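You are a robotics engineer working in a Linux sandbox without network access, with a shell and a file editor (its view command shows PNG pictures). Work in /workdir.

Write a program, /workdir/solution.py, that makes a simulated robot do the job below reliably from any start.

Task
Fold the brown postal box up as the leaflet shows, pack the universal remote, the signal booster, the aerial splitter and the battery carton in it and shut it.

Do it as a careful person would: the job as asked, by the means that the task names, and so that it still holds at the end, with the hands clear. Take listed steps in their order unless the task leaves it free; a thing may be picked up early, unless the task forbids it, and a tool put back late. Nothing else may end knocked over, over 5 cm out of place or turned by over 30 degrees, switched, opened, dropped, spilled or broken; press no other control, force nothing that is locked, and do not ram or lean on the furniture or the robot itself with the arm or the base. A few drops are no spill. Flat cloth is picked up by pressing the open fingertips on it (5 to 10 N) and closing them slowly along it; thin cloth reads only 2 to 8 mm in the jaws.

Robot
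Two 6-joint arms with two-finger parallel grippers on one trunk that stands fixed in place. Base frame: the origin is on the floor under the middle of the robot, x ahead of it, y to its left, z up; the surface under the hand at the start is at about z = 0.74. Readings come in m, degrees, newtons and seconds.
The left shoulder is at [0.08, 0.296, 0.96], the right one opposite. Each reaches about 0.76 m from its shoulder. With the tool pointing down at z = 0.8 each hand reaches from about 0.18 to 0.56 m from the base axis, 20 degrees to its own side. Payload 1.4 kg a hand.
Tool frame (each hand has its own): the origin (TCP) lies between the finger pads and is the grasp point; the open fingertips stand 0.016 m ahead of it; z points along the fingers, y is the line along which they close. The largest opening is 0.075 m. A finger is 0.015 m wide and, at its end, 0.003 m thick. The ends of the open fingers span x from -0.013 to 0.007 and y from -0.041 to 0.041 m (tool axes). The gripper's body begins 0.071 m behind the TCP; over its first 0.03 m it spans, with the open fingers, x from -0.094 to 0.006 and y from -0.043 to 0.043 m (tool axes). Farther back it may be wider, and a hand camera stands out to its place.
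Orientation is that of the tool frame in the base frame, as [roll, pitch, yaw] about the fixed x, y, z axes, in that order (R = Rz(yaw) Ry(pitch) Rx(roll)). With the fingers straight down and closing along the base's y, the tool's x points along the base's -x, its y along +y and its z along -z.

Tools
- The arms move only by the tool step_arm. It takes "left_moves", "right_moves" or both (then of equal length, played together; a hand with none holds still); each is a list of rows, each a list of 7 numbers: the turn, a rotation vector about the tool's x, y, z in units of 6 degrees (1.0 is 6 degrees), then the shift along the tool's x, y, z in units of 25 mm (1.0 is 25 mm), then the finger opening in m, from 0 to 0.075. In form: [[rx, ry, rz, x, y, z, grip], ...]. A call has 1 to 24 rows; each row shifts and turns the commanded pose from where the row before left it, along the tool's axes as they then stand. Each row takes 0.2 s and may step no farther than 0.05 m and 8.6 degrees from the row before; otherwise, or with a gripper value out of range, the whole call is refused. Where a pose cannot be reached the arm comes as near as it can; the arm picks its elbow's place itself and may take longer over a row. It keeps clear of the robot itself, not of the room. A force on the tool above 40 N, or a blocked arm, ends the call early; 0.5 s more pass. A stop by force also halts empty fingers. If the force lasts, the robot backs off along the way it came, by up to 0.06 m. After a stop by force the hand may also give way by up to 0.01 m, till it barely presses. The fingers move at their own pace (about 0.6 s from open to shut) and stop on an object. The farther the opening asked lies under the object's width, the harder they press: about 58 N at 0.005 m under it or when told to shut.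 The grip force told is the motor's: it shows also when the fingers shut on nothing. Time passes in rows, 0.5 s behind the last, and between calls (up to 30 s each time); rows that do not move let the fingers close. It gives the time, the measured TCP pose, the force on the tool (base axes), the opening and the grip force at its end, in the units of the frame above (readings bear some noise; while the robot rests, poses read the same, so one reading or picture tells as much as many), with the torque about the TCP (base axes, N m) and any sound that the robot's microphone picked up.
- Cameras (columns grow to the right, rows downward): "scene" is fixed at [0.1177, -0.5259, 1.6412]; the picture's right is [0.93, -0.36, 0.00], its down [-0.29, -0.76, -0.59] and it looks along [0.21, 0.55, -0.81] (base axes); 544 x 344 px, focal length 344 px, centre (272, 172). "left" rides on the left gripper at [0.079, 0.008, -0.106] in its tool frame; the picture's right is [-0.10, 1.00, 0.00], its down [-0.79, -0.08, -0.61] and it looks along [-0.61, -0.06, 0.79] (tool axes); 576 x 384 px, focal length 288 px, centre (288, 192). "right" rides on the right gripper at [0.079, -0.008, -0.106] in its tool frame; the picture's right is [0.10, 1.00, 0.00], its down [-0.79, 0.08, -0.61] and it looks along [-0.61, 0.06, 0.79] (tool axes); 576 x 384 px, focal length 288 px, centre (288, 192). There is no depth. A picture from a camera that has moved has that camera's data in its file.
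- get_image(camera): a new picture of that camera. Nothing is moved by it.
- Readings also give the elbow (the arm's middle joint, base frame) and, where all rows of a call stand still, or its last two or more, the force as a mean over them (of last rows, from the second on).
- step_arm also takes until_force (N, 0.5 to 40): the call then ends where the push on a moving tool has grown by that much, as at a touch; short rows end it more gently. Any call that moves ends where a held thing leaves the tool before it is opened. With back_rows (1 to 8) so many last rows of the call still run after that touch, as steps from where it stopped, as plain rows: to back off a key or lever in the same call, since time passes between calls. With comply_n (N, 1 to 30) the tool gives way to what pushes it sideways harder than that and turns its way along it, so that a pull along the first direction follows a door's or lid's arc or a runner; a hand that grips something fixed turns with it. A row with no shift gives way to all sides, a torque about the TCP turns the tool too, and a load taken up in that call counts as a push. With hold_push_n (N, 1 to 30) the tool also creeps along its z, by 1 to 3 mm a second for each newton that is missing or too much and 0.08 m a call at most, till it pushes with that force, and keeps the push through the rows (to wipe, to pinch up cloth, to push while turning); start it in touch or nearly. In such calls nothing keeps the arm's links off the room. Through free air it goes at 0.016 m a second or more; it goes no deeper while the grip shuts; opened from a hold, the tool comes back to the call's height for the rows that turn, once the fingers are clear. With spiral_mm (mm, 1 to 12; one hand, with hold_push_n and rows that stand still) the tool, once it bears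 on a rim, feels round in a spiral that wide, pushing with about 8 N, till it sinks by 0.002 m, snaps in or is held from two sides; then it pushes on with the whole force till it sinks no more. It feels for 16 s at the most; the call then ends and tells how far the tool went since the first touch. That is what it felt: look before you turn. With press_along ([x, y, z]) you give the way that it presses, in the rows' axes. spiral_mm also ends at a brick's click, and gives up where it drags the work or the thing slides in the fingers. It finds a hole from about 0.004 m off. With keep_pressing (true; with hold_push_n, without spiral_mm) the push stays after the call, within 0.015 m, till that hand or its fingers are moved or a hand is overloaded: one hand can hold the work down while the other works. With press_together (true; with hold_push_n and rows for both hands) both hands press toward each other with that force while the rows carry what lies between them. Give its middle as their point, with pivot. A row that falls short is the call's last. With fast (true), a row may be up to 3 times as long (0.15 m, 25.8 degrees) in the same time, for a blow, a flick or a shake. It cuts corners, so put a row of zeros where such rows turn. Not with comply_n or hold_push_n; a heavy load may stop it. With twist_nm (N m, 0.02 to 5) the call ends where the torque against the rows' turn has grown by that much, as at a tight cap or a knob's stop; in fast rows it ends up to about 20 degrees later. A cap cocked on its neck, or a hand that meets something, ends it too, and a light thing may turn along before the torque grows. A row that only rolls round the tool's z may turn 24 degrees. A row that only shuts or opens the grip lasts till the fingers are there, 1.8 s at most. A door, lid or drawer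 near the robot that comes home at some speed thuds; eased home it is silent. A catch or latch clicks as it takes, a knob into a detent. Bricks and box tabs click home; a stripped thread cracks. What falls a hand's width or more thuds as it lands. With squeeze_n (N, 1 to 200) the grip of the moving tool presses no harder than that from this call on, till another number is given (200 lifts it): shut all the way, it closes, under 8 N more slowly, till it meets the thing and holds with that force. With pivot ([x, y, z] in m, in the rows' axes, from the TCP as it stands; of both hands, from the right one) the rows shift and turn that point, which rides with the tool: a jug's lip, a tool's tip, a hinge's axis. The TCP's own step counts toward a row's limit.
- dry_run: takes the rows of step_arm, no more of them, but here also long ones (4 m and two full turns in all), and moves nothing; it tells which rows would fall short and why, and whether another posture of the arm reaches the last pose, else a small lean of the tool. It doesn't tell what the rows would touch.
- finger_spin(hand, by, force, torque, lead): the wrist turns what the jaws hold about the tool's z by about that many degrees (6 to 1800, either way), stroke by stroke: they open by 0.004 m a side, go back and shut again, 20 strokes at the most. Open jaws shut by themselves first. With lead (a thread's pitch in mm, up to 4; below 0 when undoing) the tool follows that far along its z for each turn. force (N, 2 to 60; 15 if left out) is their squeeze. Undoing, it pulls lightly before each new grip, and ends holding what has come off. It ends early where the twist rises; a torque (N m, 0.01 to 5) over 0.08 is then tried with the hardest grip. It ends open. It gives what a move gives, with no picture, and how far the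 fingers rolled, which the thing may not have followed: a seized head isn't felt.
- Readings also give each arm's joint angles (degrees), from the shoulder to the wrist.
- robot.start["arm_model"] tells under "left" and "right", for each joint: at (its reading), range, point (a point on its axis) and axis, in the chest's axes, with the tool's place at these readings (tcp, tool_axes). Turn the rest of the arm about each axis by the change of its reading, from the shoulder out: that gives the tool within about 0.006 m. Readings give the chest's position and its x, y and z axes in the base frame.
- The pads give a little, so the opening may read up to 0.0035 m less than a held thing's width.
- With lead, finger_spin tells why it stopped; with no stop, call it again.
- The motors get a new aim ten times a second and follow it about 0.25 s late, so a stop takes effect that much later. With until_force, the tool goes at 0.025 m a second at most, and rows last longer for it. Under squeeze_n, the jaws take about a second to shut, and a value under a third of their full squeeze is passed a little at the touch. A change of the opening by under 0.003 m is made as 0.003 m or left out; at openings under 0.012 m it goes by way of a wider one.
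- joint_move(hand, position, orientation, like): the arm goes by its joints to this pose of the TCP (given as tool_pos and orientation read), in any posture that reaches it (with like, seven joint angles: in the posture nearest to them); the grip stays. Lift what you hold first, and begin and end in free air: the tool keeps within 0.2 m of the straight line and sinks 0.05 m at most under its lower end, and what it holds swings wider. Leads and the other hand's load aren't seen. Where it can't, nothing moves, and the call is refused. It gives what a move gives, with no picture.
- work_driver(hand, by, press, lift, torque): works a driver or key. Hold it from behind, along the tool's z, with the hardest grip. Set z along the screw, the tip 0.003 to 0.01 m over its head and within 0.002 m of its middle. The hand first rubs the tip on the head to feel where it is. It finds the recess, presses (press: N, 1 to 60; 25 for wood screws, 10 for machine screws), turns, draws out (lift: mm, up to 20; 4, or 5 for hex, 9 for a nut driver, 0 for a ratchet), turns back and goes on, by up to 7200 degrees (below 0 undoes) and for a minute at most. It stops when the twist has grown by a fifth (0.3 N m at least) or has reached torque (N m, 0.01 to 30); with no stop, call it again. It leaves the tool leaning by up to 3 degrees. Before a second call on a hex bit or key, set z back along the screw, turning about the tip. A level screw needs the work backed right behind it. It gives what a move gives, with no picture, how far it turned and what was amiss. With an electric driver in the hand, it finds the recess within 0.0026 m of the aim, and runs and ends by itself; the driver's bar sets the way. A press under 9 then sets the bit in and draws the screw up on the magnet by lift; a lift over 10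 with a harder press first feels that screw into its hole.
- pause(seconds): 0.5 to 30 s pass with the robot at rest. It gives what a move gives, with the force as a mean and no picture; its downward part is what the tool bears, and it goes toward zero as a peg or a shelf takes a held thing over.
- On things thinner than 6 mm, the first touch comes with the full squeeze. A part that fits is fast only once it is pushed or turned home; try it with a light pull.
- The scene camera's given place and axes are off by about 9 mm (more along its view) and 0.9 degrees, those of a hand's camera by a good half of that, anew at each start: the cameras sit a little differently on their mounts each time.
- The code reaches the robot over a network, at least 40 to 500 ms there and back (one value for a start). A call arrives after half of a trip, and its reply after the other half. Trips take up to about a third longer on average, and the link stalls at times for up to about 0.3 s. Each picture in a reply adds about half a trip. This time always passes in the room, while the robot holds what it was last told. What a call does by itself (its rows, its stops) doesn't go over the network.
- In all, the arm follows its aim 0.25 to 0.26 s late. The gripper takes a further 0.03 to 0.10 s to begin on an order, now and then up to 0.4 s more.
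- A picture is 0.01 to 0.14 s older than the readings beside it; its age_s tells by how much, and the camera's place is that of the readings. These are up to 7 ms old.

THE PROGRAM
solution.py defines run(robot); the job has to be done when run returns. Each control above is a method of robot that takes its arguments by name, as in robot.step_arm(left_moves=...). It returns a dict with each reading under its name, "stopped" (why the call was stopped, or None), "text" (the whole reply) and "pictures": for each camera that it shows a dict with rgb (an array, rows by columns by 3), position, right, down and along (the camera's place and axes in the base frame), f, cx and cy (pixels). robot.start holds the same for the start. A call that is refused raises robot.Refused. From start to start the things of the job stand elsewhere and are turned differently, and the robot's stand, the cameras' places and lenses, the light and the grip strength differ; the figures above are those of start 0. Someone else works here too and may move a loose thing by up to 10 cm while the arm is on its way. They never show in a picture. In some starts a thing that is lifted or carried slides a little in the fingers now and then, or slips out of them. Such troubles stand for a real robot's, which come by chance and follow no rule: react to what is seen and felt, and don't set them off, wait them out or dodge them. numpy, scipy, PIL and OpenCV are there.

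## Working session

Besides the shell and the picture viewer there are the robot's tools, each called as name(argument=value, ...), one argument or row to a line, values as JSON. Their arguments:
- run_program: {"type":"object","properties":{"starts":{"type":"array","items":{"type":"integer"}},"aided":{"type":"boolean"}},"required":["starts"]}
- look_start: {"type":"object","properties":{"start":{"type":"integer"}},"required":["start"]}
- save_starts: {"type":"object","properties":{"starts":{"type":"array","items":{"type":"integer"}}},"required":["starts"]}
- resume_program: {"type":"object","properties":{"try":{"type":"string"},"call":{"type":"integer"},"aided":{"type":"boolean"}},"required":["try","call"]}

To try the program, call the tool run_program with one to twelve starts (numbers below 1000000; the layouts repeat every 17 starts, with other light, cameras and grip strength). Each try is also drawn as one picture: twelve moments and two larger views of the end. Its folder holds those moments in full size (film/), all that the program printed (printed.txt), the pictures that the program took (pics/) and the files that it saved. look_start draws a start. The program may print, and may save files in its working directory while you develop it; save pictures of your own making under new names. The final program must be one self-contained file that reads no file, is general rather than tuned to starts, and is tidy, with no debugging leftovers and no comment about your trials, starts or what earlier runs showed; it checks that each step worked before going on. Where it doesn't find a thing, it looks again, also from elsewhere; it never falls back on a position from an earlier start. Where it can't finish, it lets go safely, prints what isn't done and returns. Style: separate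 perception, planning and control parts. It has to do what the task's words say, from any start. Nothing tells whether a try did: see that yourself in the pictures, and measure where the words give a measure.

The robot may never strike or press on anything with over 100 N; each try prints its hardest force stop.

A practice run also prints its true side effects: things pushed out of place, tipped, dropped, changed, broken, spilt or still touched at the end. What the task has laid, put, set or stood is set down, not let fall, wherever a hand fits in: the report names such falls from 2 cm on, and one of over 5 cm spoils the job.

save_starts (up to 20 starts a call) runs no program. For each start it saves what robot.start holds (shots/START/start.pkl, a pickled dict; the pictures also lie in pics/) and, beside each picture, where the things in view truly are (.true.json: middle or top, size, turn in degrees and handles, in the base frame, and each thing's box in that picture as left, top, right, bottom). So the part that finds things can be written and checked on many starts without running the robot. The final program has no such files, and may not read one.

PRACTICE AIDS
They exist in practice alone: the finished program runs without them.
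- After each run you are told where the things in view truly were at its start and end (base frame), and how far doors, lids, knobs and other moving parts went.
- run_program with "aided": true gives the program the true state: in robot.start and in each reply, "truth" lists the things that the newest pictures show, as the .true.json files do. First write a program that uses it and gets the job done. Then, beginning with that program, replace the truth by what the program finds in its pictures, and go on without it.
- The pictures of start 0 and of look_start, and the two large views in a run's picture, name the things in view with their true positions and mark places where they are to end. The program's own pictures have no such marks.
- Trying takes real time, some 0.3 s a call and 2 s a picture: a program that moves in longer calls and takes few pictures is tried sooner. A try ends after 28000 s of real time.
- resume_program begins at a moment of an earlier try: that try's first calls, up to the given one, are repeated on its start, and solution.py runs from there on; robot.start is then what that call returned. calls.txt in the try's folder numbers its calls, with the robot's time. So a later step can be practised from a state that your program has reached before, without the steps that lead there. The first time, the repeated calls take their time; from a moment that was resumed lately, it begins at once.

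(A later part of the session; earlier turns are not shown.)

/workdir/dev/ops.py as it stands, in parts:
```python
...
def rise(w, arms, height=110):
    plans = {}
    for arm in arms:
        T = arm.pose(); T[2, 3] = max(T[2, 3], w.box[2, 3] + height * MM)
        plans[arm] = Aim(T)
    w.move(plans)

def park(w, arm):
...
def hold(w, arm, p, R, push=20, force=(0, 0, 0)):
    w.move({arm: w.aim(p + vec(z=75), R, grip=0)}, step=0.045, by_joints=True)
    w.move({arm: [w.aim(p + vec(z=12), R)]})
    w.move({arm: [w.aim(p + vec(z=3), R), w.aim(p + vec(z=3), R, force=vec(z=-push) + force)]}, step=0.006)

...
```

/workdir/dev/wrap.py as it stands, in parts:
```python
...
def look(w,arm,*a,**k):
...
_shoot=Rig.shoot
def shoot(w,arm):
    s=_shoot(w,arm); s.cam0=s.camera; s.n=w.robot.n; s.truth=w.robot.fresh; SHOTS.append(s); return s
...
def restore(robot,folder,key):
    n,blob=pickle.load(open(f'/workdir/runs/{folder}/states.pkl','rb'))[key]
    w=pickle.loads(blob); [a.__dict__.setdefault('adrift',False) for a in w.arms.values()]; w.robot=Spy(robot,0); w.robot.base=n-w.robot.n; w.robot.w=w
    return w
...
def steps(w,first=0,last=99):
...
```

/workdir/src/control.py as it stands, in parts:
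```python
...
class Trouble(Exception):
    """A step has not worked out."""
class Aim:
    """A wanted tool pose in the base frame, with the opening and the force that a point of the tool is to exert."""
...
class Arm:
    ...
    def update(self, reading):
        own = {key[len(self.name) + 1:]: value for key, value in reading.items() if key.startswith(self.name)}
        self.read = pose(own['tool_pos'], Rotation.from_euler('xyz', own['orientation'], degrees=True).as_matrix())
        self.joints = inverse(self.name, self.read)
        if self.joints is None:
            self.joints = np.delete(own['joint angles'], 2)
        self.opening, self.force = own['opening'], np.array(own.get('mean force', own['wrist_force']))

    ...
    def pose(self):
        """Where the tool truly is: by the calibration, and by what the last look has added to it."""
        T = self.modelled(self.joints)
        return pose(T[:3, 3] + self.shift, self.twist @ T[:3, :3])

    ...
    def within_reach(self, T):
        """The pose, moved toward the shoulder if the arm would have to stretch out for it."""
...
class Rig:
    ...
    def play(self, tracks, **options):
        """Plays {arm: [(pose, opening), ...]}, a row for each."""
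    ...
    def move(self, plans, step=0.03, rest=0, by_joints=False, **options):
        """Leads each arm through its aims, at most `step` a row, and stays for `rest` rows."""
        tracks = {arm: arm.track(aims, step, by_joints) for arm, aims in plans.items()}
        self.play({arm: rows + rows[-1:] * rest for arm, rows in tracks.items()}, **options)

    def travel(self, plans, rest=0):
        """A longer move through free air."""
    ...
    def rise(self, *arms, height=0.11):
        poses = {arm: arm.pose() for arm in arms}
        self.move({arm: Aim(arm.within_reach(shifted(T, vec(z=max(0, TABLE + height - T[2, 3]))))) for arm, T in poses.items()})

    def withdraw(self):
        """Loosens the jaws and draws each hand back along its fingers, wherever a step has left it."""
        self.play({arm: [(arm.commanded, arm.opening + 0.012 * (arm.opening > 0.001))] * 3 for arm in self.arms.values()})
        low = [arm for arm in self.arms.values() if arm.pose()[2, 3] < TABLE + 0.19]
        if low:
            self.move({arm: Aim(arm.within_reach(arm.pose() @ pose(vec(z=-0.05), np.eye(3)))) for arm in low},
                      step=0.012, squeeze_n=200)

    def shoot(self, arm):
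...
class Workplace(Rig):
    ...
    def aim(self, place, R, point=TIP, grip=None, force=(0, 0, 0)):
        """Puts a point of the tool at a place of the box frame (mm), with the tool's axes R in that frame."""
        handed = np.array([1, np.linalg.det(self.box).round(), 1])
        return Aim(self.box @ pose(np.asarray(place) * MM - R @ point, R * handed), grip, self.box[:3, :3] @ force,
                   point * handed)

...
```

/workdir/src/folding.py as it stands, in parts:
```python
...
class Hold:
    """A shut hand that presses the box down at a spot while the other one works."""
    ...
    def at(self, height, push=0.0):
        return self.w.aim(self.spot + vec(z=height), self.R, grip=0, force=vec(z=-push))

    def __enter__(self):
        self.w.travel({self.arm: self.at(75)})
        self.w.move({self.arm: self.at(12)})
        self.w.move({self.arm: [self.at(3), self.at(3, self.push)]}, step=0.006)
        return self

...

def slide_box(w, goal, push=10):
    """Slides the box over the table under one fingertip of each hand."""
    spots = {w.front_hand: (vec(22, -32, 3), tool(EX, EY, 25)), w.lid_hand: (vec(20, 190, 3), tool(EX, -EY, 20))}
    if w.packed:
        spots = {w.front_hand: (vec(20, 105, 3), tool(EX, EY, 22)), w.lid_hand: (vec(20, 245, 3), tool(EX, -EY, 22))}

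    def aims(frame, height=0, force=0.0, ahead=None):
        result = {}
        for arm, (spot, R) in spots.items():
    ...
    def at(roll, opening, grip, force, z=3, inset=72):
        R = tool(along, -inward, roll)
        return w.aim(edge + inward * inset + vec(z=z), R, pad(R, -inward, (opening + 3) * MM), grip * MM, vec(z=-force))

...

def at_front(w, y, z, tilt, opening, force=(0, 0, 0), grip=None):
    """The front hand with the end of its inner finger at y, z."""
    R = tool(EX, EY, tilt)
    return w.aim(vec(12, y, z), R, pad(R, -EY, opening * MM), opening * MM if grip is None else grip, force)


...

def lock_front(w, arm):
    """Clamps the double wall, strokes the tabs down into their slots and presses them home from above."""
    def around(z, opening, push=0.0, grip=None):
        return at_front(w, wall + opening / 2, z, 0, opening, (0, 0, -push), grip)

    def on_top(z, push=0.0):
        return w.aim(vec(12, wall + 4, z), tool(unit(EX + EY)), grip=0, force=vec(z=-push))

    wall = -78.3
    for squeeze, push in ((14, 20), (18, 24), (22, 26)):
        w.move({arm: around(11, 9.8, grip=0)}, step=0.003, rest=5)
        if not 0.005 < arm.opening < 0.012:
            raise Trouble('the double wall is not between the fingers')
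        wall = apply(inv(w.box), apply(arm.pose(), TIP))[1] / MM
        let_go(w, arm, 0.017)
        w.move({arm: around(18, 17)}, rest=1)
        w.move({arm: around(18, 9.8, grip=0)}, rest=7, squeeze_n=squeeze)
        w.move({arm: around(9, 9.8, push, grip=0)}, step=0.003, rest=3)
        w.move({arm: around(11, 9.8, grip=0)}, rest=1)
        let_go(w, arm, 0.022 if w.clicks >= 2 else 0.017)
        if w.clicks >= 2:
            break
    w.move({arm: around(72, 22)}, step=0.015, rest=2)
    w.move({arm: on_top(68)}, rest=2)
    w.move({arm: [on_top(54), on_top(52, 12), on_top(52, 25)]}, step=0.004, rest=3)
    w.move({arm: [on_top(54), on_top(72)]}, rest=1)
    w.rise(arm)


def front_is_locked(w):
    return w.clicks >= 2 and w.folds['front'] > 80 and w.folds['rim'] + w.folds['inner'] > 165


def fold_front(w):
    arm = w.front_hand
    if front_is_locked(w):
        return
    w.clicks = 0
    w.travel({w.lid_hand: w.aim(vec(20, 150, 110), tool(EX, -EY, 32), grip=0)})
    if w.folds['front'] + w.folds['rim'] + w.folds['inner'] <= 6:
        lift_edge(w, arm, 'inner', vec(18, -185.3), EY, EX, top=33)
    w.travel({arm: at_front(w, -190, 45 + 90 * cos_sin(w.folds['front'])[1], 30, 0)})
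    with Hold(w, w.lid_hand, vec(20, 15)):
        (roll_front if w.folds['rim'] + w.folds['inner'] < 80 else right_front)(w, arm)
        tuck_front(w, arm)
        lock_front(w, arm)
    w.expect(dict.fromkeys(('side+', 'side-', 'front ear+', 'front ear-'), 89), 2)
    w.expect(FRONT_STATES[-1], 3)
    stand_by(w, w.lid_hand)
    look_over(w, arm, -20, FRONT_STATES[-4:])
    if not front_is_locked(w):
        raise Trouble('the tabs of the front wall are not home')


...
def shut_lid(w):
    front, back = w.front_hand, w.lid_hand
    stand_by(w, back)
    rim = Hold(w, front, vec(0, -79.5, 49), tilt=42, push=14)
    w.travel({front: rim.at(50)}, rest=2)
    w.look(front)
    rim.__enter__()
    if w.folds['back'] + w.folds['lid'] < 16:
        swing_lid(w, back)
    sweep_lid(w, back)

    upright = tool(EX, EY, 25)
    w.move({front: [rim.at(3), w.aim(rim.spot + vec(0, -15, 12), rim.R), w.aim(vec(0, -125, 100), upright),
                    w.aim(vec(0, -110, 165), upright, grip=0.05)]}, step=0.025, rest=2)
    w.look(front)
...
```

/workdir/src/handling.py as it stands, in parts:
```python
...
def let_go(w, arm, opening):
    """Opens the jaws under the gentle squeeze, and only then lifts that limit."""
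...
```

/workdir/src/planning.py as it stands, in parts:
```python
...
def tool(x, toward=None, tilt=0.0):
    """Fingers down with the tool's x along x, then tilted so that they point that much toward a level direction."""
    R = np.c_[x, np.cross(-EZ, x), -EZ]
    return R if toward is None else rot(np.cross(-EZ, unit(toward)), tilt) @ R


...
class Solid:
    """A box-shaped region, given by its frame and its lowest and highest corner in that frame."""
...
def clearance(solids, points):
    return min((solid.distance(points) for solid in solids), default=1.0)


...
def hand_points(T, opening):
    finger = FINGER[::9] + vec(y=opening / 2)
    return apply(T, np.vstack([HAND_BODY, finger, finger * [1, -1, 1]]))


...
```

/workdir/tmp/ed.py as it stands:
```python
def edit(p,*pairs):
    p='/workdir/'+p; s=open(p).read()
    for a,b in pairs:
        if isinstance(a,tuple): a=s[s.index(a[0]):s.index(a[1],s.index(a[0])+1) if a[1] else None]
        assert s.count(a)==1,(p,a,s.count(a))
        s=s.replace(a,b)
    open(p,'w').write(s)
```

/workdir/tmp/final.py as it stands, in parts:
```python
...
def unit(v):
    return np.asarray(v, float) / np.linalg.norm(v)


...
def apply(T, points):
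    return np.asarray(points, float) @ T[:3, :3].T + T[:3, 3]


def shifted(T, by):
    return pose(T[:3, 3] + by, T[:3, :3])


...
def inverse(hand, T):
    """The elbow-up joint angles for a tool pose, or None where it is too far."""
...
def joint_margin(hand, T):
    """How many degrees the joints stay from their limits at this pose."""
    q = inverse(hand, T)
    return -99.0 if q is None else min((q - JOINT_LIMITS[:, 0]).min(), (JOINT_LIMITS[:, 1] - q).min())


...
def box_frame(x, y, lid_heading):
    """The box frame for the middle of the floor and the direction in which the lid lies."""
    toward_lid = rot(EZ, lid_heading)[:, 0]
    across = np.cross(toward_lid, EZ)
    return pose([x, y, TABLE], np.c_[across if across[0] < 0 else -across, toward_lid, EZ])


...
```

```bash
cd /workdir
cat tmp/ed.py; cat > tmp/e.py <<'EOF'
import sys; sys.path.insert(0,'tmp')
from ed import edit
edit('src/folding.py',
(('    def __enter__(self):','def slide_box'),'''    def press(self):
        self.w.move({self.arm: self.at(12)})
        self.w.move({self.arm: [self.at(3), self.at(3, self.push)]}, step=0.006)

    def ease(self):
        self.w.move({self.arm: [self.at(3), self.at(12)]}, step=0.01)

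    def __enter__(self):
        self.w.travel({self.arm: self.at(75)})
        self.press()
        return self

    def __exit__(self, trouble, *_):
        if trouble is None:
            self.ease()
            self.w.move({self.arm: [self.at(70), Aim(shifted(self.at(100).T, -0.04 * self.at(0).T[:3, 2] * [1, 1, 0]))]})


'''),
('''def at_front(w, y, z, tilt, opening, force=(0, 0, 0), grip=None):''','''def at_front(w, y, z, tilt, opening, force=(0, 0, 0), grip=None, x=12):'''),
('''w.aim(vec(12, y, z), R, pad(R, -EY''','''w.aim(vec(x, y, z), R, pad(R, -EY'''),
(('def lock_front(w, arm):','def front_is_locked'),'''def lock_front(w, arm, hold):
    """Clamps the double wall, strokes the tabs down into their slots and presses them home from above."""
    def around(z, opening, push=0.0, grip=None):
        return at_front(w, wall + opening / 2, z, 0, opening, (0, 0, -push), grip, x)

    def stroke(squeeze):
        w.move({arm: around(18, 17)}, rest=1)
        w.move({arm: around(18, 9.8, grip=0)}, rest=7, squeeze_n=squeeze)
        w.move({arm: around(9, 9.8, 20, grip=0)}, step=0.003, rest=3)
        w.move({arm: around(11, 9.8, grip=0)}, rest=1)
        let_go(w, arm, 0.022 if w.clicks >= 2 else 0.017)

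    def on_top(z, push=0.0):
        return w.aim(vec(12, wall + 4, z), tool(unit(EX + EY)), grip=0, force=vec(z=-push))

    x, wall = 12, -78.3
    w.move({arm: around(11, 9.8, grip=0)}, step=0.003, rest=5)
    if not 0.005 < arm.opening < 0.012:
        raise Trouble('the double wall is not between the fingers')
    wall = apply(inv(w.box), apply(arm.pose(), TIP))[1] / MM
    let_go(w, arm, 0.017)
    stroke(14)
    if w.clicks < 2:        # the other hand bears on the wall's top while the jaws draw the tabs across the slots
        x, top = -35, Hold(w, hold.arm, vec(72, wall - 11, 49), tilt=55, push=19)
        between = w.aim(vec(50, 0, 72), tool(EX, -EY, 42))
        w.move({arm: around(16, 17)}, step=0.01, rest=2)
        hold.ease()
        w.move({hold.arm: [between, top.at(22)]})
        top.press()
        for squeeze in (9, 14, 18):
            if w.clicks < 2:
                stroke(squeeze)
        top.ease()
        w.move({hold.arm: [top.at(22), between]})
        hold.press()
    w.move({arm: around(72, 22)}, step=0.015, rest=2)
    w.move({arm: on_top(68)}, rest=2)
    w.move({arm: [on_top(54), on_top(52, 12), on_top(52, 25)]}, step=0.004, rest=3)
    w.move({arm: [on_top(54), on_top(72)]}, rest=1)
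    w.rise(arm)


'''),
('''    with Hold(w, w.lid_hand, vec(20, 15)):
        (roll''','''    with Hold(w, w.lid_hand, vec(20, 15)) as hold:
        (roll'''),
('        lock_front(w, arm)\n','        lock_front(w, arm, hold)\n'),
('''    w.look(front)
    rim.__enter__()''','''    w.look(front)
    rim.__enter__()'''),
)
edit('src/control.py',
(('    def withdraw(self):','    def shoot'),'''    def withdraw(self):
        """Loosens the jaws and draws each hand back along its fingers; one that is shut holds the work down till last."""
        self.play({arm: [(arm.commanded, arm.opening + 0.012 * (arm.opening > 0.001))] * 3 for arm in self.arms.values()})
        for arm in sorted(self.arms.values(), key=lambda arm: -arm.opening):
            if arm.pose()[2, 3] < TABLE + 0.19:
                self.move({arm: Aim(arm.within_reach(arm.pose() @ pose(vec(z=-0.06), np.eye(3))))}, step=0.012, squeeze_n=200)

'''))
EOF
python tmp/e.py; cat > solution.py <<'EOF'
import sys; sys.path.insert(0,'/workdir/dev')
from wrap import *
def run(robot):
    job.ATTEMPTS=1; TRACE.update(lock_front='scene',stroke='scene',press='scene',ease='scene'); TRACE_KEYS.extend(['front','rim','inner'])
    steps(restore(robot,'069_start59',8),8,8)
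EOF
```

```text
def edit(p,*pairs):
    p='/workdir/'+p; s=open(p).read()
    for a,b in pairs:
        if isinstance(a,tuple): a=s[s.index(a[0]):s.index(a[1],s.index(a[0])+1) if a[1] else None]
        assert s.count(a)==1,(p,a,s.count(a))
        s=s.replace(a,b)
    open(p,'w').write(s)
```

resume_program(
  try="069_start59",
  call=206,
  aided=true,
)

```text
start 59: the program ran to its end; ended at 487 s after 136 calls; force stops 0; side effects: none; picture: runs/078_start59/film.png
truly, at the start (base frame, m): brown postal box middle [0.484, -0.038, 0.741], turned 166.0 degrees; universal remote middle [0.585, 0.243, 0.749], turned -122.0 degrees; brown postal box inside top [0.484, -0.04, 0.743], turned 166.0 degrees; signal booster middle [0.361, -0.453, 0.751], turned -3.0 degrees; aerial splitter middle [0.636, -0.262, 0.748], turned -102.0 degrees; battery carton middle [0.351, 0.227, 0.748], turned 82.0 degrees; brown postal box right lid wing middle [0.32, -0.213, 0.741], turned to 0.0 degrees (shut 90.0, open 0.0); brown postal box right back ear middle [0.336, -0.109, 0.741], turned to 0.0 degrees (shut 90.0, open 0.0); brown postal box lid middle [0.433, -0.239, 0.741], turned to 0.0 degrees (shut 90.0, open 0.0); brown postal box back wall middle [0.458, -0.141, 0.741], turned to -0.0 degrees (shut 90.0, open 0.0); brown postal box lid flap middle [0.409, -0.332, 0.741], turned to 0.0 degrees (shut 90.0, open 0.0); brown postal box right side middle [0.362, -0.007, 0.741], turned to 0.0 degrees (shut 90.0, open 0.0); brown postal box left lid wing middle [0.545, -0.271, 0.741], turned to 0.0 degrees (shut 90.0, open 0.0); brown postal box left back ear middle [0.58, -0.172, 0.741], turned to 0.0 degrees (shut 90.0, open 0.0); brown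 postal box left side middle [0.607, -0.069, 0.741], turned to 0.0 degrees (shut 90.0, open 0.0); brown postal box right front ear middle [0.389, 0.097, 0.741], turned to -0.0 degrees (shut 90.0, open 0.0)
truly, at the end (base frame, m): brown postal box middle [0.395, 0.041, 0.742], turned 179.0 degrees; universal remote middle [0.585, 0.243, 0.749], turned -122.0 degrees; brown postal box inside top [0.395, 0.04, 0.743], turned 179.0 degrees; signal booster middle [0.361, -0.453, 0.751], turned -3.0 degrees; aerial splitter middle [0.636, -0.262, 0.748], turned -102.0 degrees; battery carton middle [0.291, 0.301, 0.748], turned -180.0 degrees; brown postal box lid flap middle [0.388, -0.262, 0.742], turned to 0.1 degrees (shut 90.0, open 0.0); brown postal box right lid wing middle [0.274, -0.166, 0.742], turned to 0.1 degrees (shut 90.0, open 0.0); brown postal box wall top middle [0.398, 0.153, 0.784], turned to 39.5 degrees (shut 90.0, open 0.0); brown postal box lid middle [0.39, -0.166, 0.742], turned to -0.0 degrees (shut 90.0, open 0.0); brown postal box right front ear middle [0.324, 0.123, 0.767], turned to 86.3 degrees (shut 90.0, open 0.0); brown postal box inner wall middle [0.397, 0.13, 0.794], turned to 70.9 degrees (shut 90.0, open 0.0); brown postal box front wall middle [0.398, 0.138, 0.761], turned to 51.9 degrees (shut 90.0, open 0.0); brown postal box left lid wing middle [0.506, -0.172, 0.742], turned to 0.1 degrees (shut 90.0, open 0.0); brown postal box left front ear middle [0.471, 0.118, 0.768], turned to 89.4 degrees (shut 90.0, open 0.0); brown postal box right side middle [0.293, 0.044, 0.766], turned to 88.7 degrees (shut 90.0, open 0.0)
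truly, parts that move: brown postal box right lid wing turns from 90 (shut) to 0 (open) degrees: 0 at the start, 0 to 0.1 on the way, 0.1 at the end; brown postal box right back ear turns from 90 (shut) to 0 (open) degrees: 0 at the start, 0 to 88.9 on the way, 88.8 at the end; brown postal box lid turns from 90 (shut) to 0 (open) degrees: 0 at the start, 0 to 0 on the way, -0 at the end; brown postal box back wall turns from 90 (shut) to 0 (open) degrees: -0 at the start, -0.7 to -0 on the way, 0 at the end; brown postal box lid flap turns from 90 (shut) to 0 (open) degrees: 0 at the start, 0 to 0.1 on the way, 0.1 at the end; brown postal box right side turns from 90 (shut) to 0 (open) degrees: 0 at the start, 0 to 90.3 on the way, 88.7 at the end; brown postal box left lid wing turns from 90 (shut) to 0 (open) degrees: 0 at the start, 0 to 0.1 on the way, 0.1 at the end; brown postal box left back ear turns from 90 (shut) to 0 (open) degrees: 0 at the start, 0 to 87 on the way, 86.8 at the end
FAILED 8 ['[340] folding and locking the front wall: the tabs of the front wall are not home']
```

```bash
cd /workdir; grep -a -A60 "tuck_front" runs/078_start59/log.txt | cut -c1-170 | tail -48
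```

```text
  [263] t407 stroke/let_go 4  l p[378.8 120.5  29. ] F[-1. -1.  2.] o16.8 >> inner=115 front=90 rim=54   
  [265] t408 stroke/let_go 1  l p[378.8 120.5  29. ] F[-1. -1.  1.] o16.8 >> inner=115 front=90 rim=54   
  [267] t410 fold_front/lock_front 7  l p[414.5 119.6  35.9] F[-7.  2.  1.] o17.1 >> inner=117 front=90 rim=49   
  [269] t412 lock_front/ease 5  r p[368.8  15.   18.3] F[ 4.  1. -2.] o0.0 >> inner=117 front=90 rim=50   
  [271] t414 fold_front/lock_front 7  r p[318.8 113.   69.1] F[-0.  1.  1.] o0.0 >> inner=117 front=90 rim=50   
  [273] t415 lock_front/press 1  r p[319.7 115.7  63.1] F[-1. -2.  3.] o0.0 >> inner=117 front=90 rim=50   
  [275] t418 lock_front/press 12  r p[316.6 115.6  52.5] F[-0. -4. 23.] o0.0 >> inner=107 front=89 rim=60   
  [277] t419 lock_front/stroke 2  l p[419.5 121.2  36. ] F[-5.  1. -0.] o17.1 G3 >> inner=106 front=89 rim=62   
  [279] t422 lock_front/stroke 8  l p[419.6 123.2  35.7] F[-4.  1. -0.] o8.7 G26 >> inner=112 front=90 rim=68   
  [281] t425 lock_front/stroke 12  l p[416.3 125.7  30.5] F[ 2. -2. 30.] o8.7 G26 >> inner=112 front=90 rim=68   
  [283] t426 lock_front/stroke 2  l p[419.  123.3  34.3] F[-2.  1. 11.] o8.7 G26 >> inner=112 front=90 rim=68   
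  [285] t428 stroke/let_go 4  l p[418.7 121.4  35.6] F[-4.  2.  0.] o16.8 >> inner=101 front=89 rim=67   
  [287] t429 stroke/let_go 1  l p[418.7 121.4  35.6] F[-3.  0.  0.] o16.8 >> inner=100 front=89 rim=67   
  [289] t430 lock_front/stroke 2  l p[419.6 120.6  35.5] F[-3.  0. -0.] o17.1 >> inner=100 front=89 rim=67   
  [291] t433 lock_front/stroke 8  l p[419.3 122.5  35.4] F[-4.  2. -1.] o8.7 G24 >> inner=112 front=90 rim=68   
  [293] t436 lock_front/stroke 12  l p[416.5 125.1  30.2] F[ 2. -1. 30.] o8.7 G24 >> inner=111 front=90 rim=69   
  [295] t437 lock_front/stroke 2  l p[419.2 123.8  34.2] F[ 4. -1. 11.] o8.7 G24 >> inner=111 front=90 rim=69   
  [297] t440 stroke/let_go 4  l p[418.7 121.6  35.1] F[-2. -1.  1.] o16.8 >> inner=102 front=90 rim=67   
  [299] t441 stroke/let_go 1  l p[418.7 121.5  35.1] F[-2.  0.  2.] o16.8 >> inner=102 front=90 rim=67   
  [301] t442 lock_front/stroke 2  l p[420.  120.8  35.5] F[-4.  0. -1.] o17.1 >> inner=101 front=90 rim=67   
  [303] t445 lock_front/stroke 8  l p[420.1 123.7  35.6] F[-1.  0. -0.] o8.7 G25 >> inner=112 front=90 rim=68   
  [305] t448 lock_front/stroke 12  l p[416.7 125.   30.4] F[ 2. -0. 31.] o8.7 G25 >> inner=111 front=90 rim=69   
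  [307] t449 lock_front/stroke 2  l p[419.4 123.3  34.1] F[-2.  2.  9.] o8.7 G26 >> inner=111 front=90 rim=69   
  [309] t452 stroke/let_go 4  l p[418.7 121.2  35.4] F[0. 1. 1.] o16.8 >> inner=102 front=90 rim=67   
  [311] t452 stroke/let_go 1  l p[418.7 121.2  35.5] F[ 0. -1.  0.] o16.8 >> inner=102 front=90 rim=67   
  [313] t454 lock_front/ease 7  r p[320.  118.3  62. ] F[ 0.  0. -3.] o0.0 >> inner=103 front=89 rim=65   
  [315] t456 fold_front/lock_front 5  r p[343.3  30.5  78.4] F[ 1.  1. -2.] o0.0 >> inner=103 front=89 rim=64   
  [317] t458 lock_front/press 3  r p[369.8  16.7  22. ] F[-3. -0.  1.] o0.0 >> inner=104 front=89 rim=64   
  [319] t460 lock_front/press 9  r p[364.4  12.6  10.6] F[-2. -2. 27.] o0.0 >> inner=104 front=89 rim=63   
  [321] t463 fold_front/lock_front 7  l p[425.5 122.1  87.3] F[-1. -1. -2.] o23.0 >> inner=71 rim=39 front=52   
  [323] t465 fold_front/lock_front 8  l p[377.7 119.6  83. ] F[ 4. -2. -1.] o0.0 >> inner=71 rim=39 front=52   
  [325] t468 fold_front/lock_front 13  l p[376.4 119.   64.6] F[ 2. -1. 24.] o0.0 >> inner=83 rim=40 front=53   
  [327] t469 fold_front/lock_front 3  l p[379.3 117.4  86.6] F[ 1. -1. -2.] o0.0 >> inner=71 rim=40 front=52   
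  [329] t470 lock_front/rise 1  l p[382.  116.  107.9] F[ 2. -1. -2.] o0.0 >> inner=71 rim=40 front=52   
  [331] t472 __exit__/ease 6  r p[368.6  14.9  18.5] F[ 3.  0. -2.] o0.0 >> inner=71 rim=40 front=52   
  [332] t474 fold_front/__exit__ 4  r p[371.3  -2.7 109.1] F[ 3.  2. -1.] o0.0   
  [333] t474 stand_by/rise 1  r p[368.4  -2.5 107.9] F[1. 0. 1.] o0.0   
  [334] t477 stand_by/reach 10  r p[ 291.2 -346.2  202.2] F[ 3. -0.  1.] o0.0   
  [335] ANCHOR right [ 0.1 -0.3  0.5]
  [336] t480 fold_front/look_over 10  l p[290.6  65.8 220.9] F[-1.  0. -1.] o75.0   
  [337] ANCHOR left [-0.4 -1.1  0.9]
  [338] LOOK l sup 298 ag 0 shift [-0.5 -0.2 -1.5] dbox [-5.  -2.5] boxerr [ 1.7 -0.9] -0.3 | true side+=89 fear+=86 inner=71 bear+=89 rim=40 front=52 fear-=89 | off {'in
  [339] t483 stand_by/rise 1  l p[291.7  63.9 223.2] F[1. 0. 1.] o75.0   
  [340] t485 stand_by/reach 8  l p[276.8 347.1 204.6] F[3. 0. 1.] o75.0   
TROUBLE folding and locking the front wall: the tabs of the front wall are not home []
  [341] t486 free_hands/withdraw 3  l p[277.8 349.1 204.1] F[3. 0. 1.] o75.0 r p[ 287.6 -347.9  201. ] F[1. 0. 2.] o0.0   
  [342] t487 free_hands/rise 1  l p[277.7 349.2 204.1] F[1. 0. 0.] o75.0 r p[ 287.5 -347.9  201. ] F[-0.  0. -1.] o0.0   
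== [342] t487 8 folding and locking the front wall: box(404,38,-92) fear+=86 front=52 fear-=89 side+=89 bear+=89 rim=40 inner=71 bear-=87 side-=86
```

```bash
cd /workdir
cat > tmp/e.py <<'EOF'
import sys; sys.path.insert(0,'tmp')
from ed import edit
edit('src/folding.py',
(('    def stroke(squeeze):','    def on_top'),''),
(('    stroke(14)\n','    w.move({arm: around(72, 22)}'),'''    w.move({arm: around(18, 17)}, rest=1)
    w.move({arm: around(18, 9.8, grip=0)}, rest=7, squeeze_n=14)
    w.move({arm: around(9, 9.8, 20, grip=0)}, step=0.003, rest=3)
    w.move({arm: around(11, 9.8, grip=0)}, rest=1)
    let_go(w, arm, 0.022 if w.clicks >= 2 else 0.017)
    if w.clicks < 2:        # stiff creases: the jaws only guide the wall while the other hand bears on its top
        x, top = -35, Hold(w, hold.arm, vec(72, wall - 11, 49), tilt=55, push=19)
        between = w.aim(vec(50, 0, 72), tool(EX, -EY, 42))
        w.move({arm: around(16, 17)}, step=0.01, rest=2)
        hold.ease()
        w.move({hold.arm: [between, top.at(22)]})
        top.press()
        w.move({arm: around(16, 9.8, grip=0)}, rest=11, squeeze_n=7)
        for push in (23, 26, 29, 31):
            if w.clicks < 2:
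                w.move({arm: around(12, 9.8, 6, grip=0), hold.arm: top.at(2, push)}, step=0.005, rest=5)
        top.ease()
        w.move({hold.arm: [top.at(22), between]})
        hold.press()
        let_go(w, arm, 0.022)
    if w.clicks < 2:
        raise Trouble('the tabs of the front wall do not click home')
'''))
EOF
python tmp/e.py
```

```text
(no output)
```

resume_program(
  try="069_start59",
  call=206,
  aided=true,
)

```text
start 59: the program ran to its end; ended at 459 s after 101 calls; force stops 0; side effects: none; picture: runs/079_start59/film.png
truly, at the start (base frame, m): brown postal box middle [0.484, -0.038, 0.741], turned 166.0 degrees; universal remote middle [0.585, 0.243, 0.749], turned -122.0 degrees; brown postal box inside top [0.484, -0.04, 0.743], turned 166.0 degrees; signal booster middle [0.361, -0.453, 0.751], turned -3.0 degrees; aerial splitter middle [0.636, -0.262, 0.748], turned -102.0 degrees; battery carton middle [0.351, 0.227, 0.748], turned 82.0 degrees; brown postal box right lid wing middle [0.32, -0.213, 0.741], turned to 0.0 degrees (shut 90.0, open 0.0); brown postal box right back ear middle [0.336, -0.109, 0.741], turned to 0.0 degrees (shut 90.0, open 0.0); brown postal box lid middle [0.433, -0.239, 0.741], turned to 0.0 degrees (shut 90.0, open 0.0); brown postal box back wall middle [0.458, -0.141, 0.741], turned to -0.0 degrees (shut 90.0, open 0.0); brown postal box lid flap middle [0.409, -0.332, 0.741], turned to 0.0 degrees (shut 90.0, open 0.0); brown postal box right side middle [0.362, -0.007, 0.741], turned to 0.0 degrees (shut 90.0, open 0.0); brown postal box left lid wing middle [0.545, -0.271, 0.741], turned to 0.0 degrees (shut 90.0, open 0.0); brown postal box left back ear middle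 [0.58, -0.172, 0.741], turned to 0.0 degrees (shut 90.0, open 0.0); brown postal box left side middle [0.607, -0.069, 0.741], turned to 0.0 degrees (shut 90.0, open 0.0); brown postal box right front ear middle [0.389, 0.097, 0.741], turned to -0.0 degrees (shut 90.0, open 0.0)
truly, at the end (base frame, m): brown postal box middle [0.392, 0.023, 0.741], turned 179.0 degrees; universal remote middle [0.585, 0.243, 0.749], turned -122.0 degrees; brown postal box inside top [0.392, 0.021, 0.743], turned 179.0 degrees; signal booster middle [0.361, -0.453, 0.751], turned -3.0 degrees; aerial splitter middle [0.636, -0.262, 0.748], turned -102.0 degrees; battery carton middle [0.291, 0.301, 0.748], turned -180.0 degrees; brown postal box lid flap middle [0.388, -0.281, 0.742], turned to 0.0 degrees (shut 90.0, open 0.0); brown postal box right lid wing middle [0.273, -0.186, 0.742], turned to 0.1 degrees (shut 90.0, open 0.0); brown postal box lid middle [0.389, -0.184, 0.741], turned to -0.0 degrees (shut 90.0, open 0.0); brown postal box wall top middle [0.394, 0.135, 0.783], turned to 38.4 degrees (shut 90.0, open 0.0); brown postal box inner wall middle [0.394, 0.112, 0.795], turned to 70.5 degrees (shut 90.0, open 0.0); brown postal box right front ear middle [0.32, 0.105, 0.767], turned to 85.9 degrees (shut 90.0, open 0.0); brown postal box front wall middle [0.394, 0.12, 0.761], turned to 51.5 degrees (shut 90.0, open 0.0); brown postal box left lid wing middle [0.505, -0.189, 0.742], turned to 0.1 degrees (shut 90.0, open 0.0); brown postal box right back ear middle [0.316, -0.055, 0.767], turned to 88.7 degrees (shut 90.0, open 0.0); brown postal box back wall middle [0.391, -0.083, 0.741], turned to 0.0 degrees (shut 90.0, open 0.0)
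truly, parts that move: brown postal box right lid wing turns from 90 (shut) to 0 (open) degrees: 0 at the start, 0 to 0.1 on the way, 0.1 at the end; brown postal box right back ear turns from 90 (shut) to 0 (open) degrees: 0 at the start, 0 to 88.9 on the way, 88.7 at the end; brown postal box lid turns from 90 (shut) to 0 (open) degrees: 0 at the start, 0 to 0 on the way, -0 at the end; brown postal box back wall turns from 90 (shut) to 0 (open) degrees: -0 at the start, -0.4 to -0 on the way, 0 at the end; brown postal box lid flap turns from 90 (shut) to 0 (open) degrees: 0 at the start, 0 to 0 on the way, 0 at the end; brown postal box right side turns from 90 (shut) to 0 (open) degrees: 0 at the start, 0 to 88.9 on the way, 88.2 at the end; brown postal box left lid wing turns from 90 (shut) to 0 (open) degrees: 0 at the start, 0 to 0.1 on the way, 0.1 at the end; brown postal box left back ear turns from 90 (shut) to 0 (open) degrees: 0 at the start, 0 to 87 on the way, 86.7 at the end
FAILED 8 ['[297] folding and locking the front wall: the tabs of the front wall do not click home']
```

```bash
cd /workdir; grep -a -A60 "tuck_front" runs/079_start59/log.txt | cut -c1-190 | tail -42
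```

```text
  [244] t389 fold_front/tuck_front 5  l p[377.7 111.2  52.3] F[-2.  2.  8.] o39.8   
  [245] t391 fold_front/tuck_front 8  l p[376.2 110.3  31.1] F[-0.  0.  2.] o34.2 G2 stopped in row 6 (left hand): the held thing left the tool; the commanded pose is now the measured one  
  [246] t392 fold_front/tuck_front 3  l p[376.5 110.3  28.1] F[-4.  2.  4.] o34.2 r p[365.4  13.6  10.6] F[-2. -1. 24.] o0.0   
  [247] t394 fold_front/tuck_front 5  l p[377.4 116.6  25.9] F[ 2. -2.  1.] o22.4 G5   
  [249] t396 fold_front/lock_front 8  l p[377.5 123.   25.5] F[ 2. -0. -0.] o8.4 G44 >> front=91 inner=122 rim=57   
  [251] t398 lock_front/let_go 4  l p[377.9 120.2  26. ] F[ 3. -3. -2.] o17.1 >> front=90 inner=119 rim=50   
  [253] t399 lock_front/let_go 1  l p[377.9 120.2  26. ] F[ 4. -2. -3.] o17.1 >> front=90 inner=119 rim=50   
  [255] t400 fold_front/lock_front 2  l p[378.1 120.2  30.8] F[ 2. -2. -4.] o17.1 G2 >> inner=119 front=90 rim=49   
  [257] t403 fold_front/lock_front 8  l p[377.7 123.2  30.6] F[-6.  2. -1.] o9.0 G8 >> inner=121 front=91 rim=58   
  [259] t406 fold_front/lock_front 11  l p[377.4 124.5  27.1] F[-1. -0. 27.] o8.4 G32 >> inner=120 front=90 rim=60   
  [261] t407 fold_front/lock_front 2  l p[378.4 123.   29.7] F[ 0. -0.  5.] o8.4 G31 >> inner=120 front=90 rim=60   
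  [263] t409 lock_front/let_go 4  l p[379.  120.3  29.1] F[-2.  0.  3.] o16.5 >> inner=117 front=90 rim=52   
  [265] t410 lock_front/let_go 1  l p[379.  120.3  29.1] F[-2.  0.  3.] o16.5 >> inner=117 front=90 rim=52   
  [267] t412 fold_front/lock_front 7  l p[415.1 119.7  35.3] F[-7.  1.  0.] o16.5 G2 >> inner=118 front=90 rim=49   
  [269] t414 lock_front/ease 6  r p[368.   14.8  18. ] F[ 1. -0. -2.] o0.0 >> inner=118 front=90 rim=49   
  [271] t416 fold_front/lock_front 7  r p[317.1 111.   67.2] F[-2. -2.  3.] o0.0 >> inner=118 front=90 rim=49   
  [273] t417 lock_front/press 1  r p[319.  115.8  62.9] F[-1. -2.  4.] o0.0 >> inner=118 front=90 rim=49   
  [275] t420 lock_front/press 12  r p[315.7 115.   52.6] F[ 1. -2. 21.] o0.0 >> inner=108 front=89 rim=61   
  [277] t424 fold_front/lock_front 12  l p[420.1 122.7  34.2] F[ 3. -2.  2.] o8.7 G32 >> inner=111 front=90 rim=69   
  [279] t426 fold_front/lock_front 8  l p[419.3 122.8  32.7] F[-3.  1. 12.] o8.7 G33 r p[315.1 113.8  49.3] F[ 1. -2. 24.] o0.0 >> inner=112 front=90 rim=68   
  [281] t428 fold_front/lock_front 7  l p[419.4 122.8  32.8] F[-3.  1. 12.] o8.7 G33 r p[314.5 112.7  47.1] F[ 4.  2. 24.] o0.0 >> inner=112 front=90 rim=68   
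  [283] t430 fold_front/lock_front 7  l p[419.4 122.8  32.7] F[-1.  1. 13.] o8.7 G33 r p[314.3 111.7  45.5] F[-1. -2. 28.] o0.0 >> inner=112 front=90 rim=68   
  [285] t432 fold_front/lock_front 7  l p[419.4 122.8  32.7] F[-1.  0. 13.] o8.7 G33 r p[314.3 111.2  45. ] F[ 1.  1. 30.] o0.0 >> inner=112 front=90 rim=68   
  [287] t435 lock_front/ease 11  r p[319.5 117.5  61.3] F[-0.  1. -3.] o0.0 >> inner=112 front=90 rim=68   
  [289] t437 fold_front/lock_front 5  r p[341.5  32.   78.4] F[-1.  0. -2.] o0.0 >> inner=112 front=90 rim=68   
  [291] t438 lock_front/press 3  r p[368.7  16.5  22.8] F[-4. -2.  2.] o0.0 >> inner=112 front=90 rim=68   
  [293] t441 lock_front/press 9  r p[363.9  12.9  11.1] F[-2. -4. 27.] o0.0 >> inner=112 front=90 rim=68   
  [295] t444 lock_front/let_go 4  l p[419.1 119.9  34.4] F[ 0. -1.  1.] o21.6 >> inner=105 front=89 rim=58   
  [297] t444 lock_front/let_go 1  l p[419.1 119.8  34.4] F[ 0. -1.  1.] o21.6 >> inner=105 front=89 rim=58   
TROUBLE folding and locking the front wall: the tabs of the front wall do not click home [('fold_front', 402)]
  [298] t446 free_hands/withdraw 3  l p[419.  119.9  33.5] F[ 3. -3. -1.] o33.9 r p[362.8  12.4  10.5] F[ 0. -2. 25.] o0.0   
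  [299] t448 free_hands/withdraw 6  l p[422.2 121.3  88.6] F[ 0. -0. -2.] o33.6   
  [300] t450 free_hands/withdraw 7  r p[365.3 -20.8  54.8] F[-0.  1. -2.] o0.0   
  [301] t451 free_hands/rise 4  l p[421.3 121.4 157.5] F[-1.  1. -2.] o33.6 r p[366.1 -18.6 153.2] F[ 1. -0. -2.] o0.0   
  [302] t452 stand_by/rise 1  l p[421.2 121.2 157.8] F[-2.  1.  0.] o33.6   
  [303] t454 stand_by/reach 7  l p[273.5 348.1 206.1] F[ 2. -0.  0.] o33.6   
  [304] ANCHOR left [-2.2 -0.2  0.3]
  [305] t456 stand_by/rise 1  r p[360.7 -21.1 151.4] F[1. 0. 1.] o0.0   
  [306] t458 stand_by/reach 9  r p[ 288.3 -345.2  201.4] F[2. 0. 1.] o0.0   
  [307] ANCHOR right [-0.2 -0.1 -0.5]
== [307] t459 8 folding and locking the front wall: box(399,36,-91) fear+=86 front=52 fear-=89 side+=88 bear+=89 rim=38 inner=70 bear-=87 side-=86
```

```bash
cd /workdir
cat > tmp/e.py <<'EOF'
import sys; sys.path.insert(0,'tmp')
from ed import edit
edit('src/folding.py',
(('        w.move({arm: around(16, 9.8, grip=0)}, rest=11','        top.ease()'),'''        for opening, push in ((10.5, 23), (10.5, 27), (14, 27), (9, 27), (9, 31)):
            if w.clicks < 2:
                w.move({arm: around(14, opening), hold.arm: top.at(2, push)}, step=0.005, rest=6)
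'''))
edit('src/control.py',
('''            if arm.pose()[2, 3] < TABLE + 0.19:
                self.move({arm: Aim(arm.within_reach(arm.pose() @ pose(vec(z=-0.06), np.eye(3))))}, step=0.012, squeeze_n=200)
''','''            T = arm.pose()
            if T[2, 3] < TABLE + 0.19:
                self.move({arm: [Aim(T), Aim(arm.within_reach(T @ pose(vec(z=-0.06), np.eye(3))))]}, step=0.012, squeeze_n=200)
'''))
EOF
python tmp/e.py
```

```text
(no output)
```

resume_program(
  try="069_start59",
  call=206,
  aided=true,
)

```text
start 59: the program ran to its end; ended at 458 s after 103 calls; force stops 0; side effects: none; picture: runs/080_start59/film.png
truly, at the start (base frame, m): brown postal box middle [0.484, -0.038, 0.741], turned 166.0 degrees; universal remote middle [0.585, 0.243, 0.749], turned -122.0 degrees; brown postal box inside top [0.484, -0.04, 0.743], turned 166.0 degrees; signal booster middle [0.361, -0.453, 0.751], turned -3.0 degrees; aerial splitter middle [0.636, -0.262, 0.748], turned -102.0 degrees; battery carton middle [0.351, 0.227, 0.748], turned 82.0 degrees; brown postal box right lid wing middle [0.32, -0.213, 0.741], turned to 0.0 degrees (shut 90.0, open 0.0); brown postal box right back ear middle [0.336, -0.109, 0.741], turned to 0.0 degrees (shut 90.0, open 0.0); brown postal box lid middle [0.433, -0.239, 0.741], turned to 0.0 degrees (shut 90.0, open 0.0); brown postal box back wall middle [0.458, -0.141, 0.741], turned to -0.0 degrees (shut 90.0, open 0.0); brown postal box lid flap middle [0.409, -0.332, 0.741], turned to 0.0 degrees (shut 90.0, open 0.0); brown postal box right side middle [0.362, -0.007, 0.741], turned to 0.0 degrees (shut 90.0, open 0.0); brown postal box left lid wing middle [0.545, -0.271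, 0.741], turned to 0.0 degrees (shut 90.0, open 0.0); brown postal box left back ear middle [0.58, -0.172, 0.741], turned to 0.0 degrees (shut 90.0, open 0.0); brown postal box left side middle [0.607, -0.069, 0.741], turned to 0.0 degrees (shut 90.0, open 0.0); brown postal box right front ear middle [0.389, 0.097, 0.741], turned to -0.0 degrees (shut 90.0, open 0.0)
truly, at the end (base frame, m): brown postal box middle [0.395, 0.038, 0.742], turned 179.0 degrees; universal remote middle [0.585, 0.243, 0.749], turned -122.0 degrees; brown postal box inside top [0.395, 0.036, 0.743], turned 179.0 degrees; signal booster middle [0.361, -0.453, 0.751], turned -3.0 degrees; aerial splitter middle [0.636, -0.262, 0.748], turned -102.0 degrees; battery carton middle [0.291, 0.301, 0.748], turned -180.0 degrees; brown postal box lid flap middle [0.389, -0.266, 0.742], turned to 0.1 degrees (shut 90.0, open 0.0); brown postal box right lid wing middle [0.275, -0.17, 0.742], turned to 0.1 degrees (shut 90.0, open 0.0); brown postal box wall top middle [0.397, 0.15, 0.784], turned to 39.0 degrees (shut 90.0, open 0.0); brown postal box lid middle [0.391, -0.17, 0.742], turned to -0.0 degrees (shut 90.0, open 0.0); brown postal box inner wall middle [0.397, 0.127, 0.795], turned to 70.0 degrees (shut 90.0, open 0.0); brown postal box right front ear middle [0.323, 0.119, 0.767], turned to 85.9 degrees (shut 90.0, open 0.0); brown postal box front wall middle [0.397, 0.135, 0.761], turned to 51.8 degrees (shut 90.0, open 0.0); brown postal box left lid wing middle [0.506, -0.175, 0.742], turned to 0.1 degrees (shut 90.0, open 0.0); brown postal box left front ear middle [0.471, 0.115, 0.768], turned to 88.7 degrees (shut 90.0, open 0.0); brown postal box right back ear middle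 [0.318, -0.04, 0.767], turned to 88.6 degrees (shut 90.0, open 0.0)
truly, parts that move: brown postal box right lid wing turns from 90 (shut) to 0 (open) degrees: 0 at the start, 0 to 0.1 on the way, 0.1 at the end; brown postal box right back ear turns from 90 (shut) to 0 (open) degrees: 0 at the start, 0 to 88.9 on the way, 88.6 at the end; brown postal box lid turns from 90 (shut) to 0 (open) degrees: 0 at the start, 0 to 0 on the way, -0 at the end; brown postal box back wall turns from 90 (shut) to 0 (open) degrees: -0 at the start, -1 to -0 on the way, 0 at the end; brown postal box lid flap turns from 90 (shut) to 0 (open) degrees: 0 at the start, 0 to 0.1 on the way, 0.1 at the end; brown postal box right side turns from 90 (shut) to 0 (open) degrees: 0 at the start, 0 to 88.9 on the way, 88.2 at the end; brown postal box left lid wing turns from 90 (shut) to 0 (open) degrees: 0 at the start, 0 to 0.1 on the way, 0.1 at the end; brown postal box left back ear turns from 90 (shut) to 0 (open) degrees: 0 at the start, 0 to 87 on the way, 86.7 at the end
FAILED 8 ['[299] folding and locking the front wall: the tabs of the front wall do not click home']
```

```bash
cd /workdir; grep -a -A60 "lock_front/ease" runs/080_start59/log.txt | cut -c1-190 | head -30
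```

```text
  [269] t413 lock_front/ease 6  r p[368.5  13.9  18.3] F[ 3.  0. -2.] o0.0 >> inner=116 front=90 rim=50   
  [271] t415 fold_front/lock_front 7  r p[317.6 110.9  67.1] F[-2. -1.  1.] o0.0 >> inner=116 front=90 rim=50   
  [273] t416 lock_front/press 1  r p[319.4 115.5  62.6] F[-3. -4.  4.] o0.0 >> inner=116 front=90 rim=50   
  [275] t420 lock_front/press 12  r p[316.5 114.6  52.5] F[-1. -2. 22.] o0.0 >> inner=106 front=89 rim=62   
  [277] t422 fold_front/lock_front 9  l p[422.  121.7  34.3] F[-4.  1.  4.] o10.4 r p[315.4 113.1  48.6] F[ 2. -0. 24.] o0.0 >> inner=110 front=90 rim=68   
  [279] t424 fold_front/lock_front 9  l p[422.1 121.6  34.2] F[-3.  0.  3.] o10.6 r p[314.7 111.9  45.7] F[ 2.  0. 27.] o0.0 >> inner=110 front=90 rim=68   
  [281] t426 fold_front/lock_front 7  l p[422.4 120.3  33.9] F[-5.  2.  3.] o13.7 r p[314.7 112.   45.7] F[ 1.  1. 26.] o0.0 >> inner=105 front=89 rim=68   
  [283] t429 fold_front/lock_front 7  l p[422.3 121.5  33.7] F[-7.  3.  4.] o9.2 G8 r p[314.7 111.9  45.7] F[ 1.  0. 27.] o0.0 >> inner=112 front=90 rim=68   
  [285] t431 fold_front/lock_front 9  l p[422.4 121.5  33.7] F[-6.  3.  4.] o9.2 G8 r p[315.3 111.   44.4] F[-4. -2. 32.] o0.0 >> inner=112 front=90 rim=68   
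  [287] t433 lock_front/ease 11  r p[320.2 116.9  58.7] F[2. 2. 2.] o0.0 >> inner=112 front=90 rim=68 stopped in row 5 (left hand): the held thing left the tool; the commanded pose is now th
  [289] t435 lock_front/ease 7  l p[422.3 121.3  33.8] F[-0. -0.  5.] o9.0 G8 r p[319.2 115.5  61.5] F[ 1.  1. -1.] o0.0 >> inner=112 front=90 rim=68   
  [291] t437 fold_front/lock_front 5  r p[339.4  29.6  76.6] F[-0.  0. -2.] o0.0 >> inner=112 front=90 rim=68   
  [293] t438 lock_front/press 3  r p[368.2  14.6  22.7] F[-4. -2.  1.] o0.0 >> inner=112 front=90 rim=68   
  [295] t441 lock_front/press 9  r p[363.   10.1  11.2] F[-1. -3. 26.] o0.0 >> inner=112 front=90 rim=68   
  [297] t442 lock_front/let_go 4  l p[423.6 119.1  31.6] F[ 2. -2.  0.] o22.1 >> inner=106 front=89 rim=60   
  [299] t443 lock_front/let_go 1  l p[423.6 119.1  31.6] F[ 3. -1.  2.] o22.1 >> inner=106 front=89 rim=60   
TROUBLE folding and locking the front wall: the tabs of the front wall do not click home [('fold_front', 401)]
  [300] t445 free_hands/withdraw 3  l p[423.7 118.3  32. ] F[-6.  1.  2.] o34.4 r p[362.8  10.   11.1] F[-1. -3. 25.] o0.0   
  [301] t447 free_hands/withdraw 7  l p[425.4 118.5  88.1] F[ 0.  0. -2.] o34.2   
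  [302] t449 free_hands/withdraw 9  r p[363.6 -22.8  56.5] F[ 4.  2. -2.] o0.0   
  [303] t450 free_hands/rise 4  l p[422.7 120.9 157.5] F[ 1. -1. -2.] o34.2 r p[365.1 -21.1 153.4] F[ 0. -0. -0.] o0.0   
  [304] t451 stand_by/rise 1  l p[419.4 122.2 155.1] F[ 6. -3.  1.] o34.2   
  [305] t453 stand_by/reach 7  l p[275.5 346.9 204.9] F[ 2. -0.  1.] o34.2   
  [306] ANCHOR left [-1.3 -0.8  0.8]
  [307] t455 stand_by/rise 1  r p[361.6 -22.5 152.7] F[-4. -3. -0.] o0.0   
  [308] t457 stand_by/reach 9  r p[ 289.7 -345.6  205.8] F[4. 0. 1.] o0.0   
  [309] ANCHOR right [-1.7 -0.3  1. ]
== [309] t458 8 folding and locking the front wall: box(399,35,-91) fear+=86 front=52 fear-=89 side+=88 bear+=89 rim=39 inner=70 bear-=87 side-=86
```

```bash
cd /workdir
cat > tmp/two.py <<'EOF'
import sys; sys.path.insert(0,'/workdir/src')
from job import *
BODY=(((-94,-60,-101),(6,60,-71)),((-80,-35,-200),(-9,35,-101)),((0,-25,-145),(98,25,-100)))
def aimT(box,place,R,point=TIP):
    h=np.array([1,np.linalg.det(box).round(),1]); return box@pose(np.asarray(place)*MM-R@point,R*h)
for xf,xl,hd,t in product((-35,-50),(75,),(-30,-45,-60,30,45),(25,35,45)):
    m=[];c=[]
    for bx,by in ((.385,.0),(.415,.05),(.385,.05),(.415,0)):
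        box=box_frame(bx,by,-90)
        F=aimT(box,vec(xf,-78,14),tool(EX)); L=aimT(box,vec(xl,-77,53),tool(rot(EZ,hd)[:,0],-rot(EZ,hd)[:,1],t))
        m.append((joint_margin('left',F),joint_margin('right',L)))
        sol=[Solid(F,vec(*a)*MM,vec(*b)*MM) for a,b in BODY]
        c.append((clearance(sol,hand_points(L,0)),clearance(TRUNK,hand_points(L,0))))
    print(xf,xl,hd,t,np.min(m,0).round(),(np.min(c,0)*1000).round(),inverse('right',L).round())
EOF
python tmp/two.py
```

```text
-35 75 -30 25 [31. 34.] [ 0. 33.] [ 46.  34. 106.  15.  84.  77.]
-35 75 -30 35 [31. 34.] [ 0. 18.] [ 45.  31. 118.  -4.  81.  77.]
-35 75 -30 45 [31. 33.] [6. 6.] [ 44.  32. 128. -24.  79.  78.]
-35 75 -45 25 [31. 18.] [ 0. 34.] [ 49.  32. 110.  13.  92.  93.]
-35 75 -45 35 [31. 18.] [ 0. 16.] [ 49.  29. 122.  -7.  92.  93.]
-35 75 -45 45 [31. 19.] [11.  2.] [ 49.  30. 132. -27.  93.  93.]
-35 75 -60 25 [31.  1.] [ 0. 40.] [ 52.  31. 112.  14.  99. 110.]
-35 75 -60 35 [31.  1.] [ 0. 21.] [ 54.  29. 123.  -4. 103. 110.]
-35 75 -60 45 [31.  3.] [17.  6.] [ 55.  29. 132. -24. 108. 108.]
-35 75 30 25 [31. 16.] [ 0. 84.] [43. 56. 65. 53. 66. 14.]
-35 75 30 35 [31. 24.] [ 0. 90.] [40. 56. 69. 48. 56. 12.]
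-35 75 30 45 [31. 30.] [ 0. 94.] [37. 57. 72. 44. 45. 10.]
-35 75 45 25 [ 31. -99.] [  0. 103.] [44. 65. 47. 68. 65. -1.]
-35 75 45 35 [ 31. -99.] [  0. 113.] [41. 68. 45. 70. 55. -5.]
-35 75 45 45 [ 31. -99.] [  0. 122.] [ 38.  73.  41.  73.  45. -10.]
-50 75 -30 25 [26. 34.] [ 0. 33.] [ 46.  34. 106.  15.  84.  77.]
-50 75 -30 35 [26. 34.] [ 0. 18.] [ 45.  31. 118.  -4.  81.  77.]
-50 75 -30 45 [26. 33.] [14.  6.] [ 44.  32. 128. -24.  79.  78.]
-50 75 -45 25 [26. 18.] [ 0. 34.] [ 49.  32. 110.  13.  92.  93.]
-50 75 -45 35 [26. 18.] [ 8. 16.] [ 49.  29. 122.  -7.  92.  93.]
-50 75 -45 45 [26. 19.] [23.  2.] [ 49.  30. 132. -27.  93.  93.]
-50 75 -60 25 [26.  1.] [ 0. 40.] [ 52.  31. 112.  14.  99. 110.]
-50 75 -60 35 [26.  1.] [14. 21.] [ 54.  29. 123.  -4. 103. 110.]
-50 75 -60 45 [26.  3.] [31.  6.] [ 55.  29. 132. -24. 108. 108.]
-50 75 30 25 [26. 16.] [ 0. 84.] [43. 56. 65. 53. 66. 14.]
-50 75 30 35 [26. 24.] [ 0. 90.] [40. 56. 69. 48. 56. 12.]
-50 75 30 45 [26. 30.] [ 0. 94.] [37. 57. 72. 44. 45. 10.]
-50 75 45 25 [ 26. -99.] [  0. 103.] [44. 65. 47. 68. 65. -1.]
-50 75 45 35 [ 26. -99.] [  0. 113.] [41. 68. 45. 70. 55. -5.]
-50 75 45 45 [ 26. -99.] [  0. 122.] [ 38.  73.  41.  73.  45. -10.]
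```

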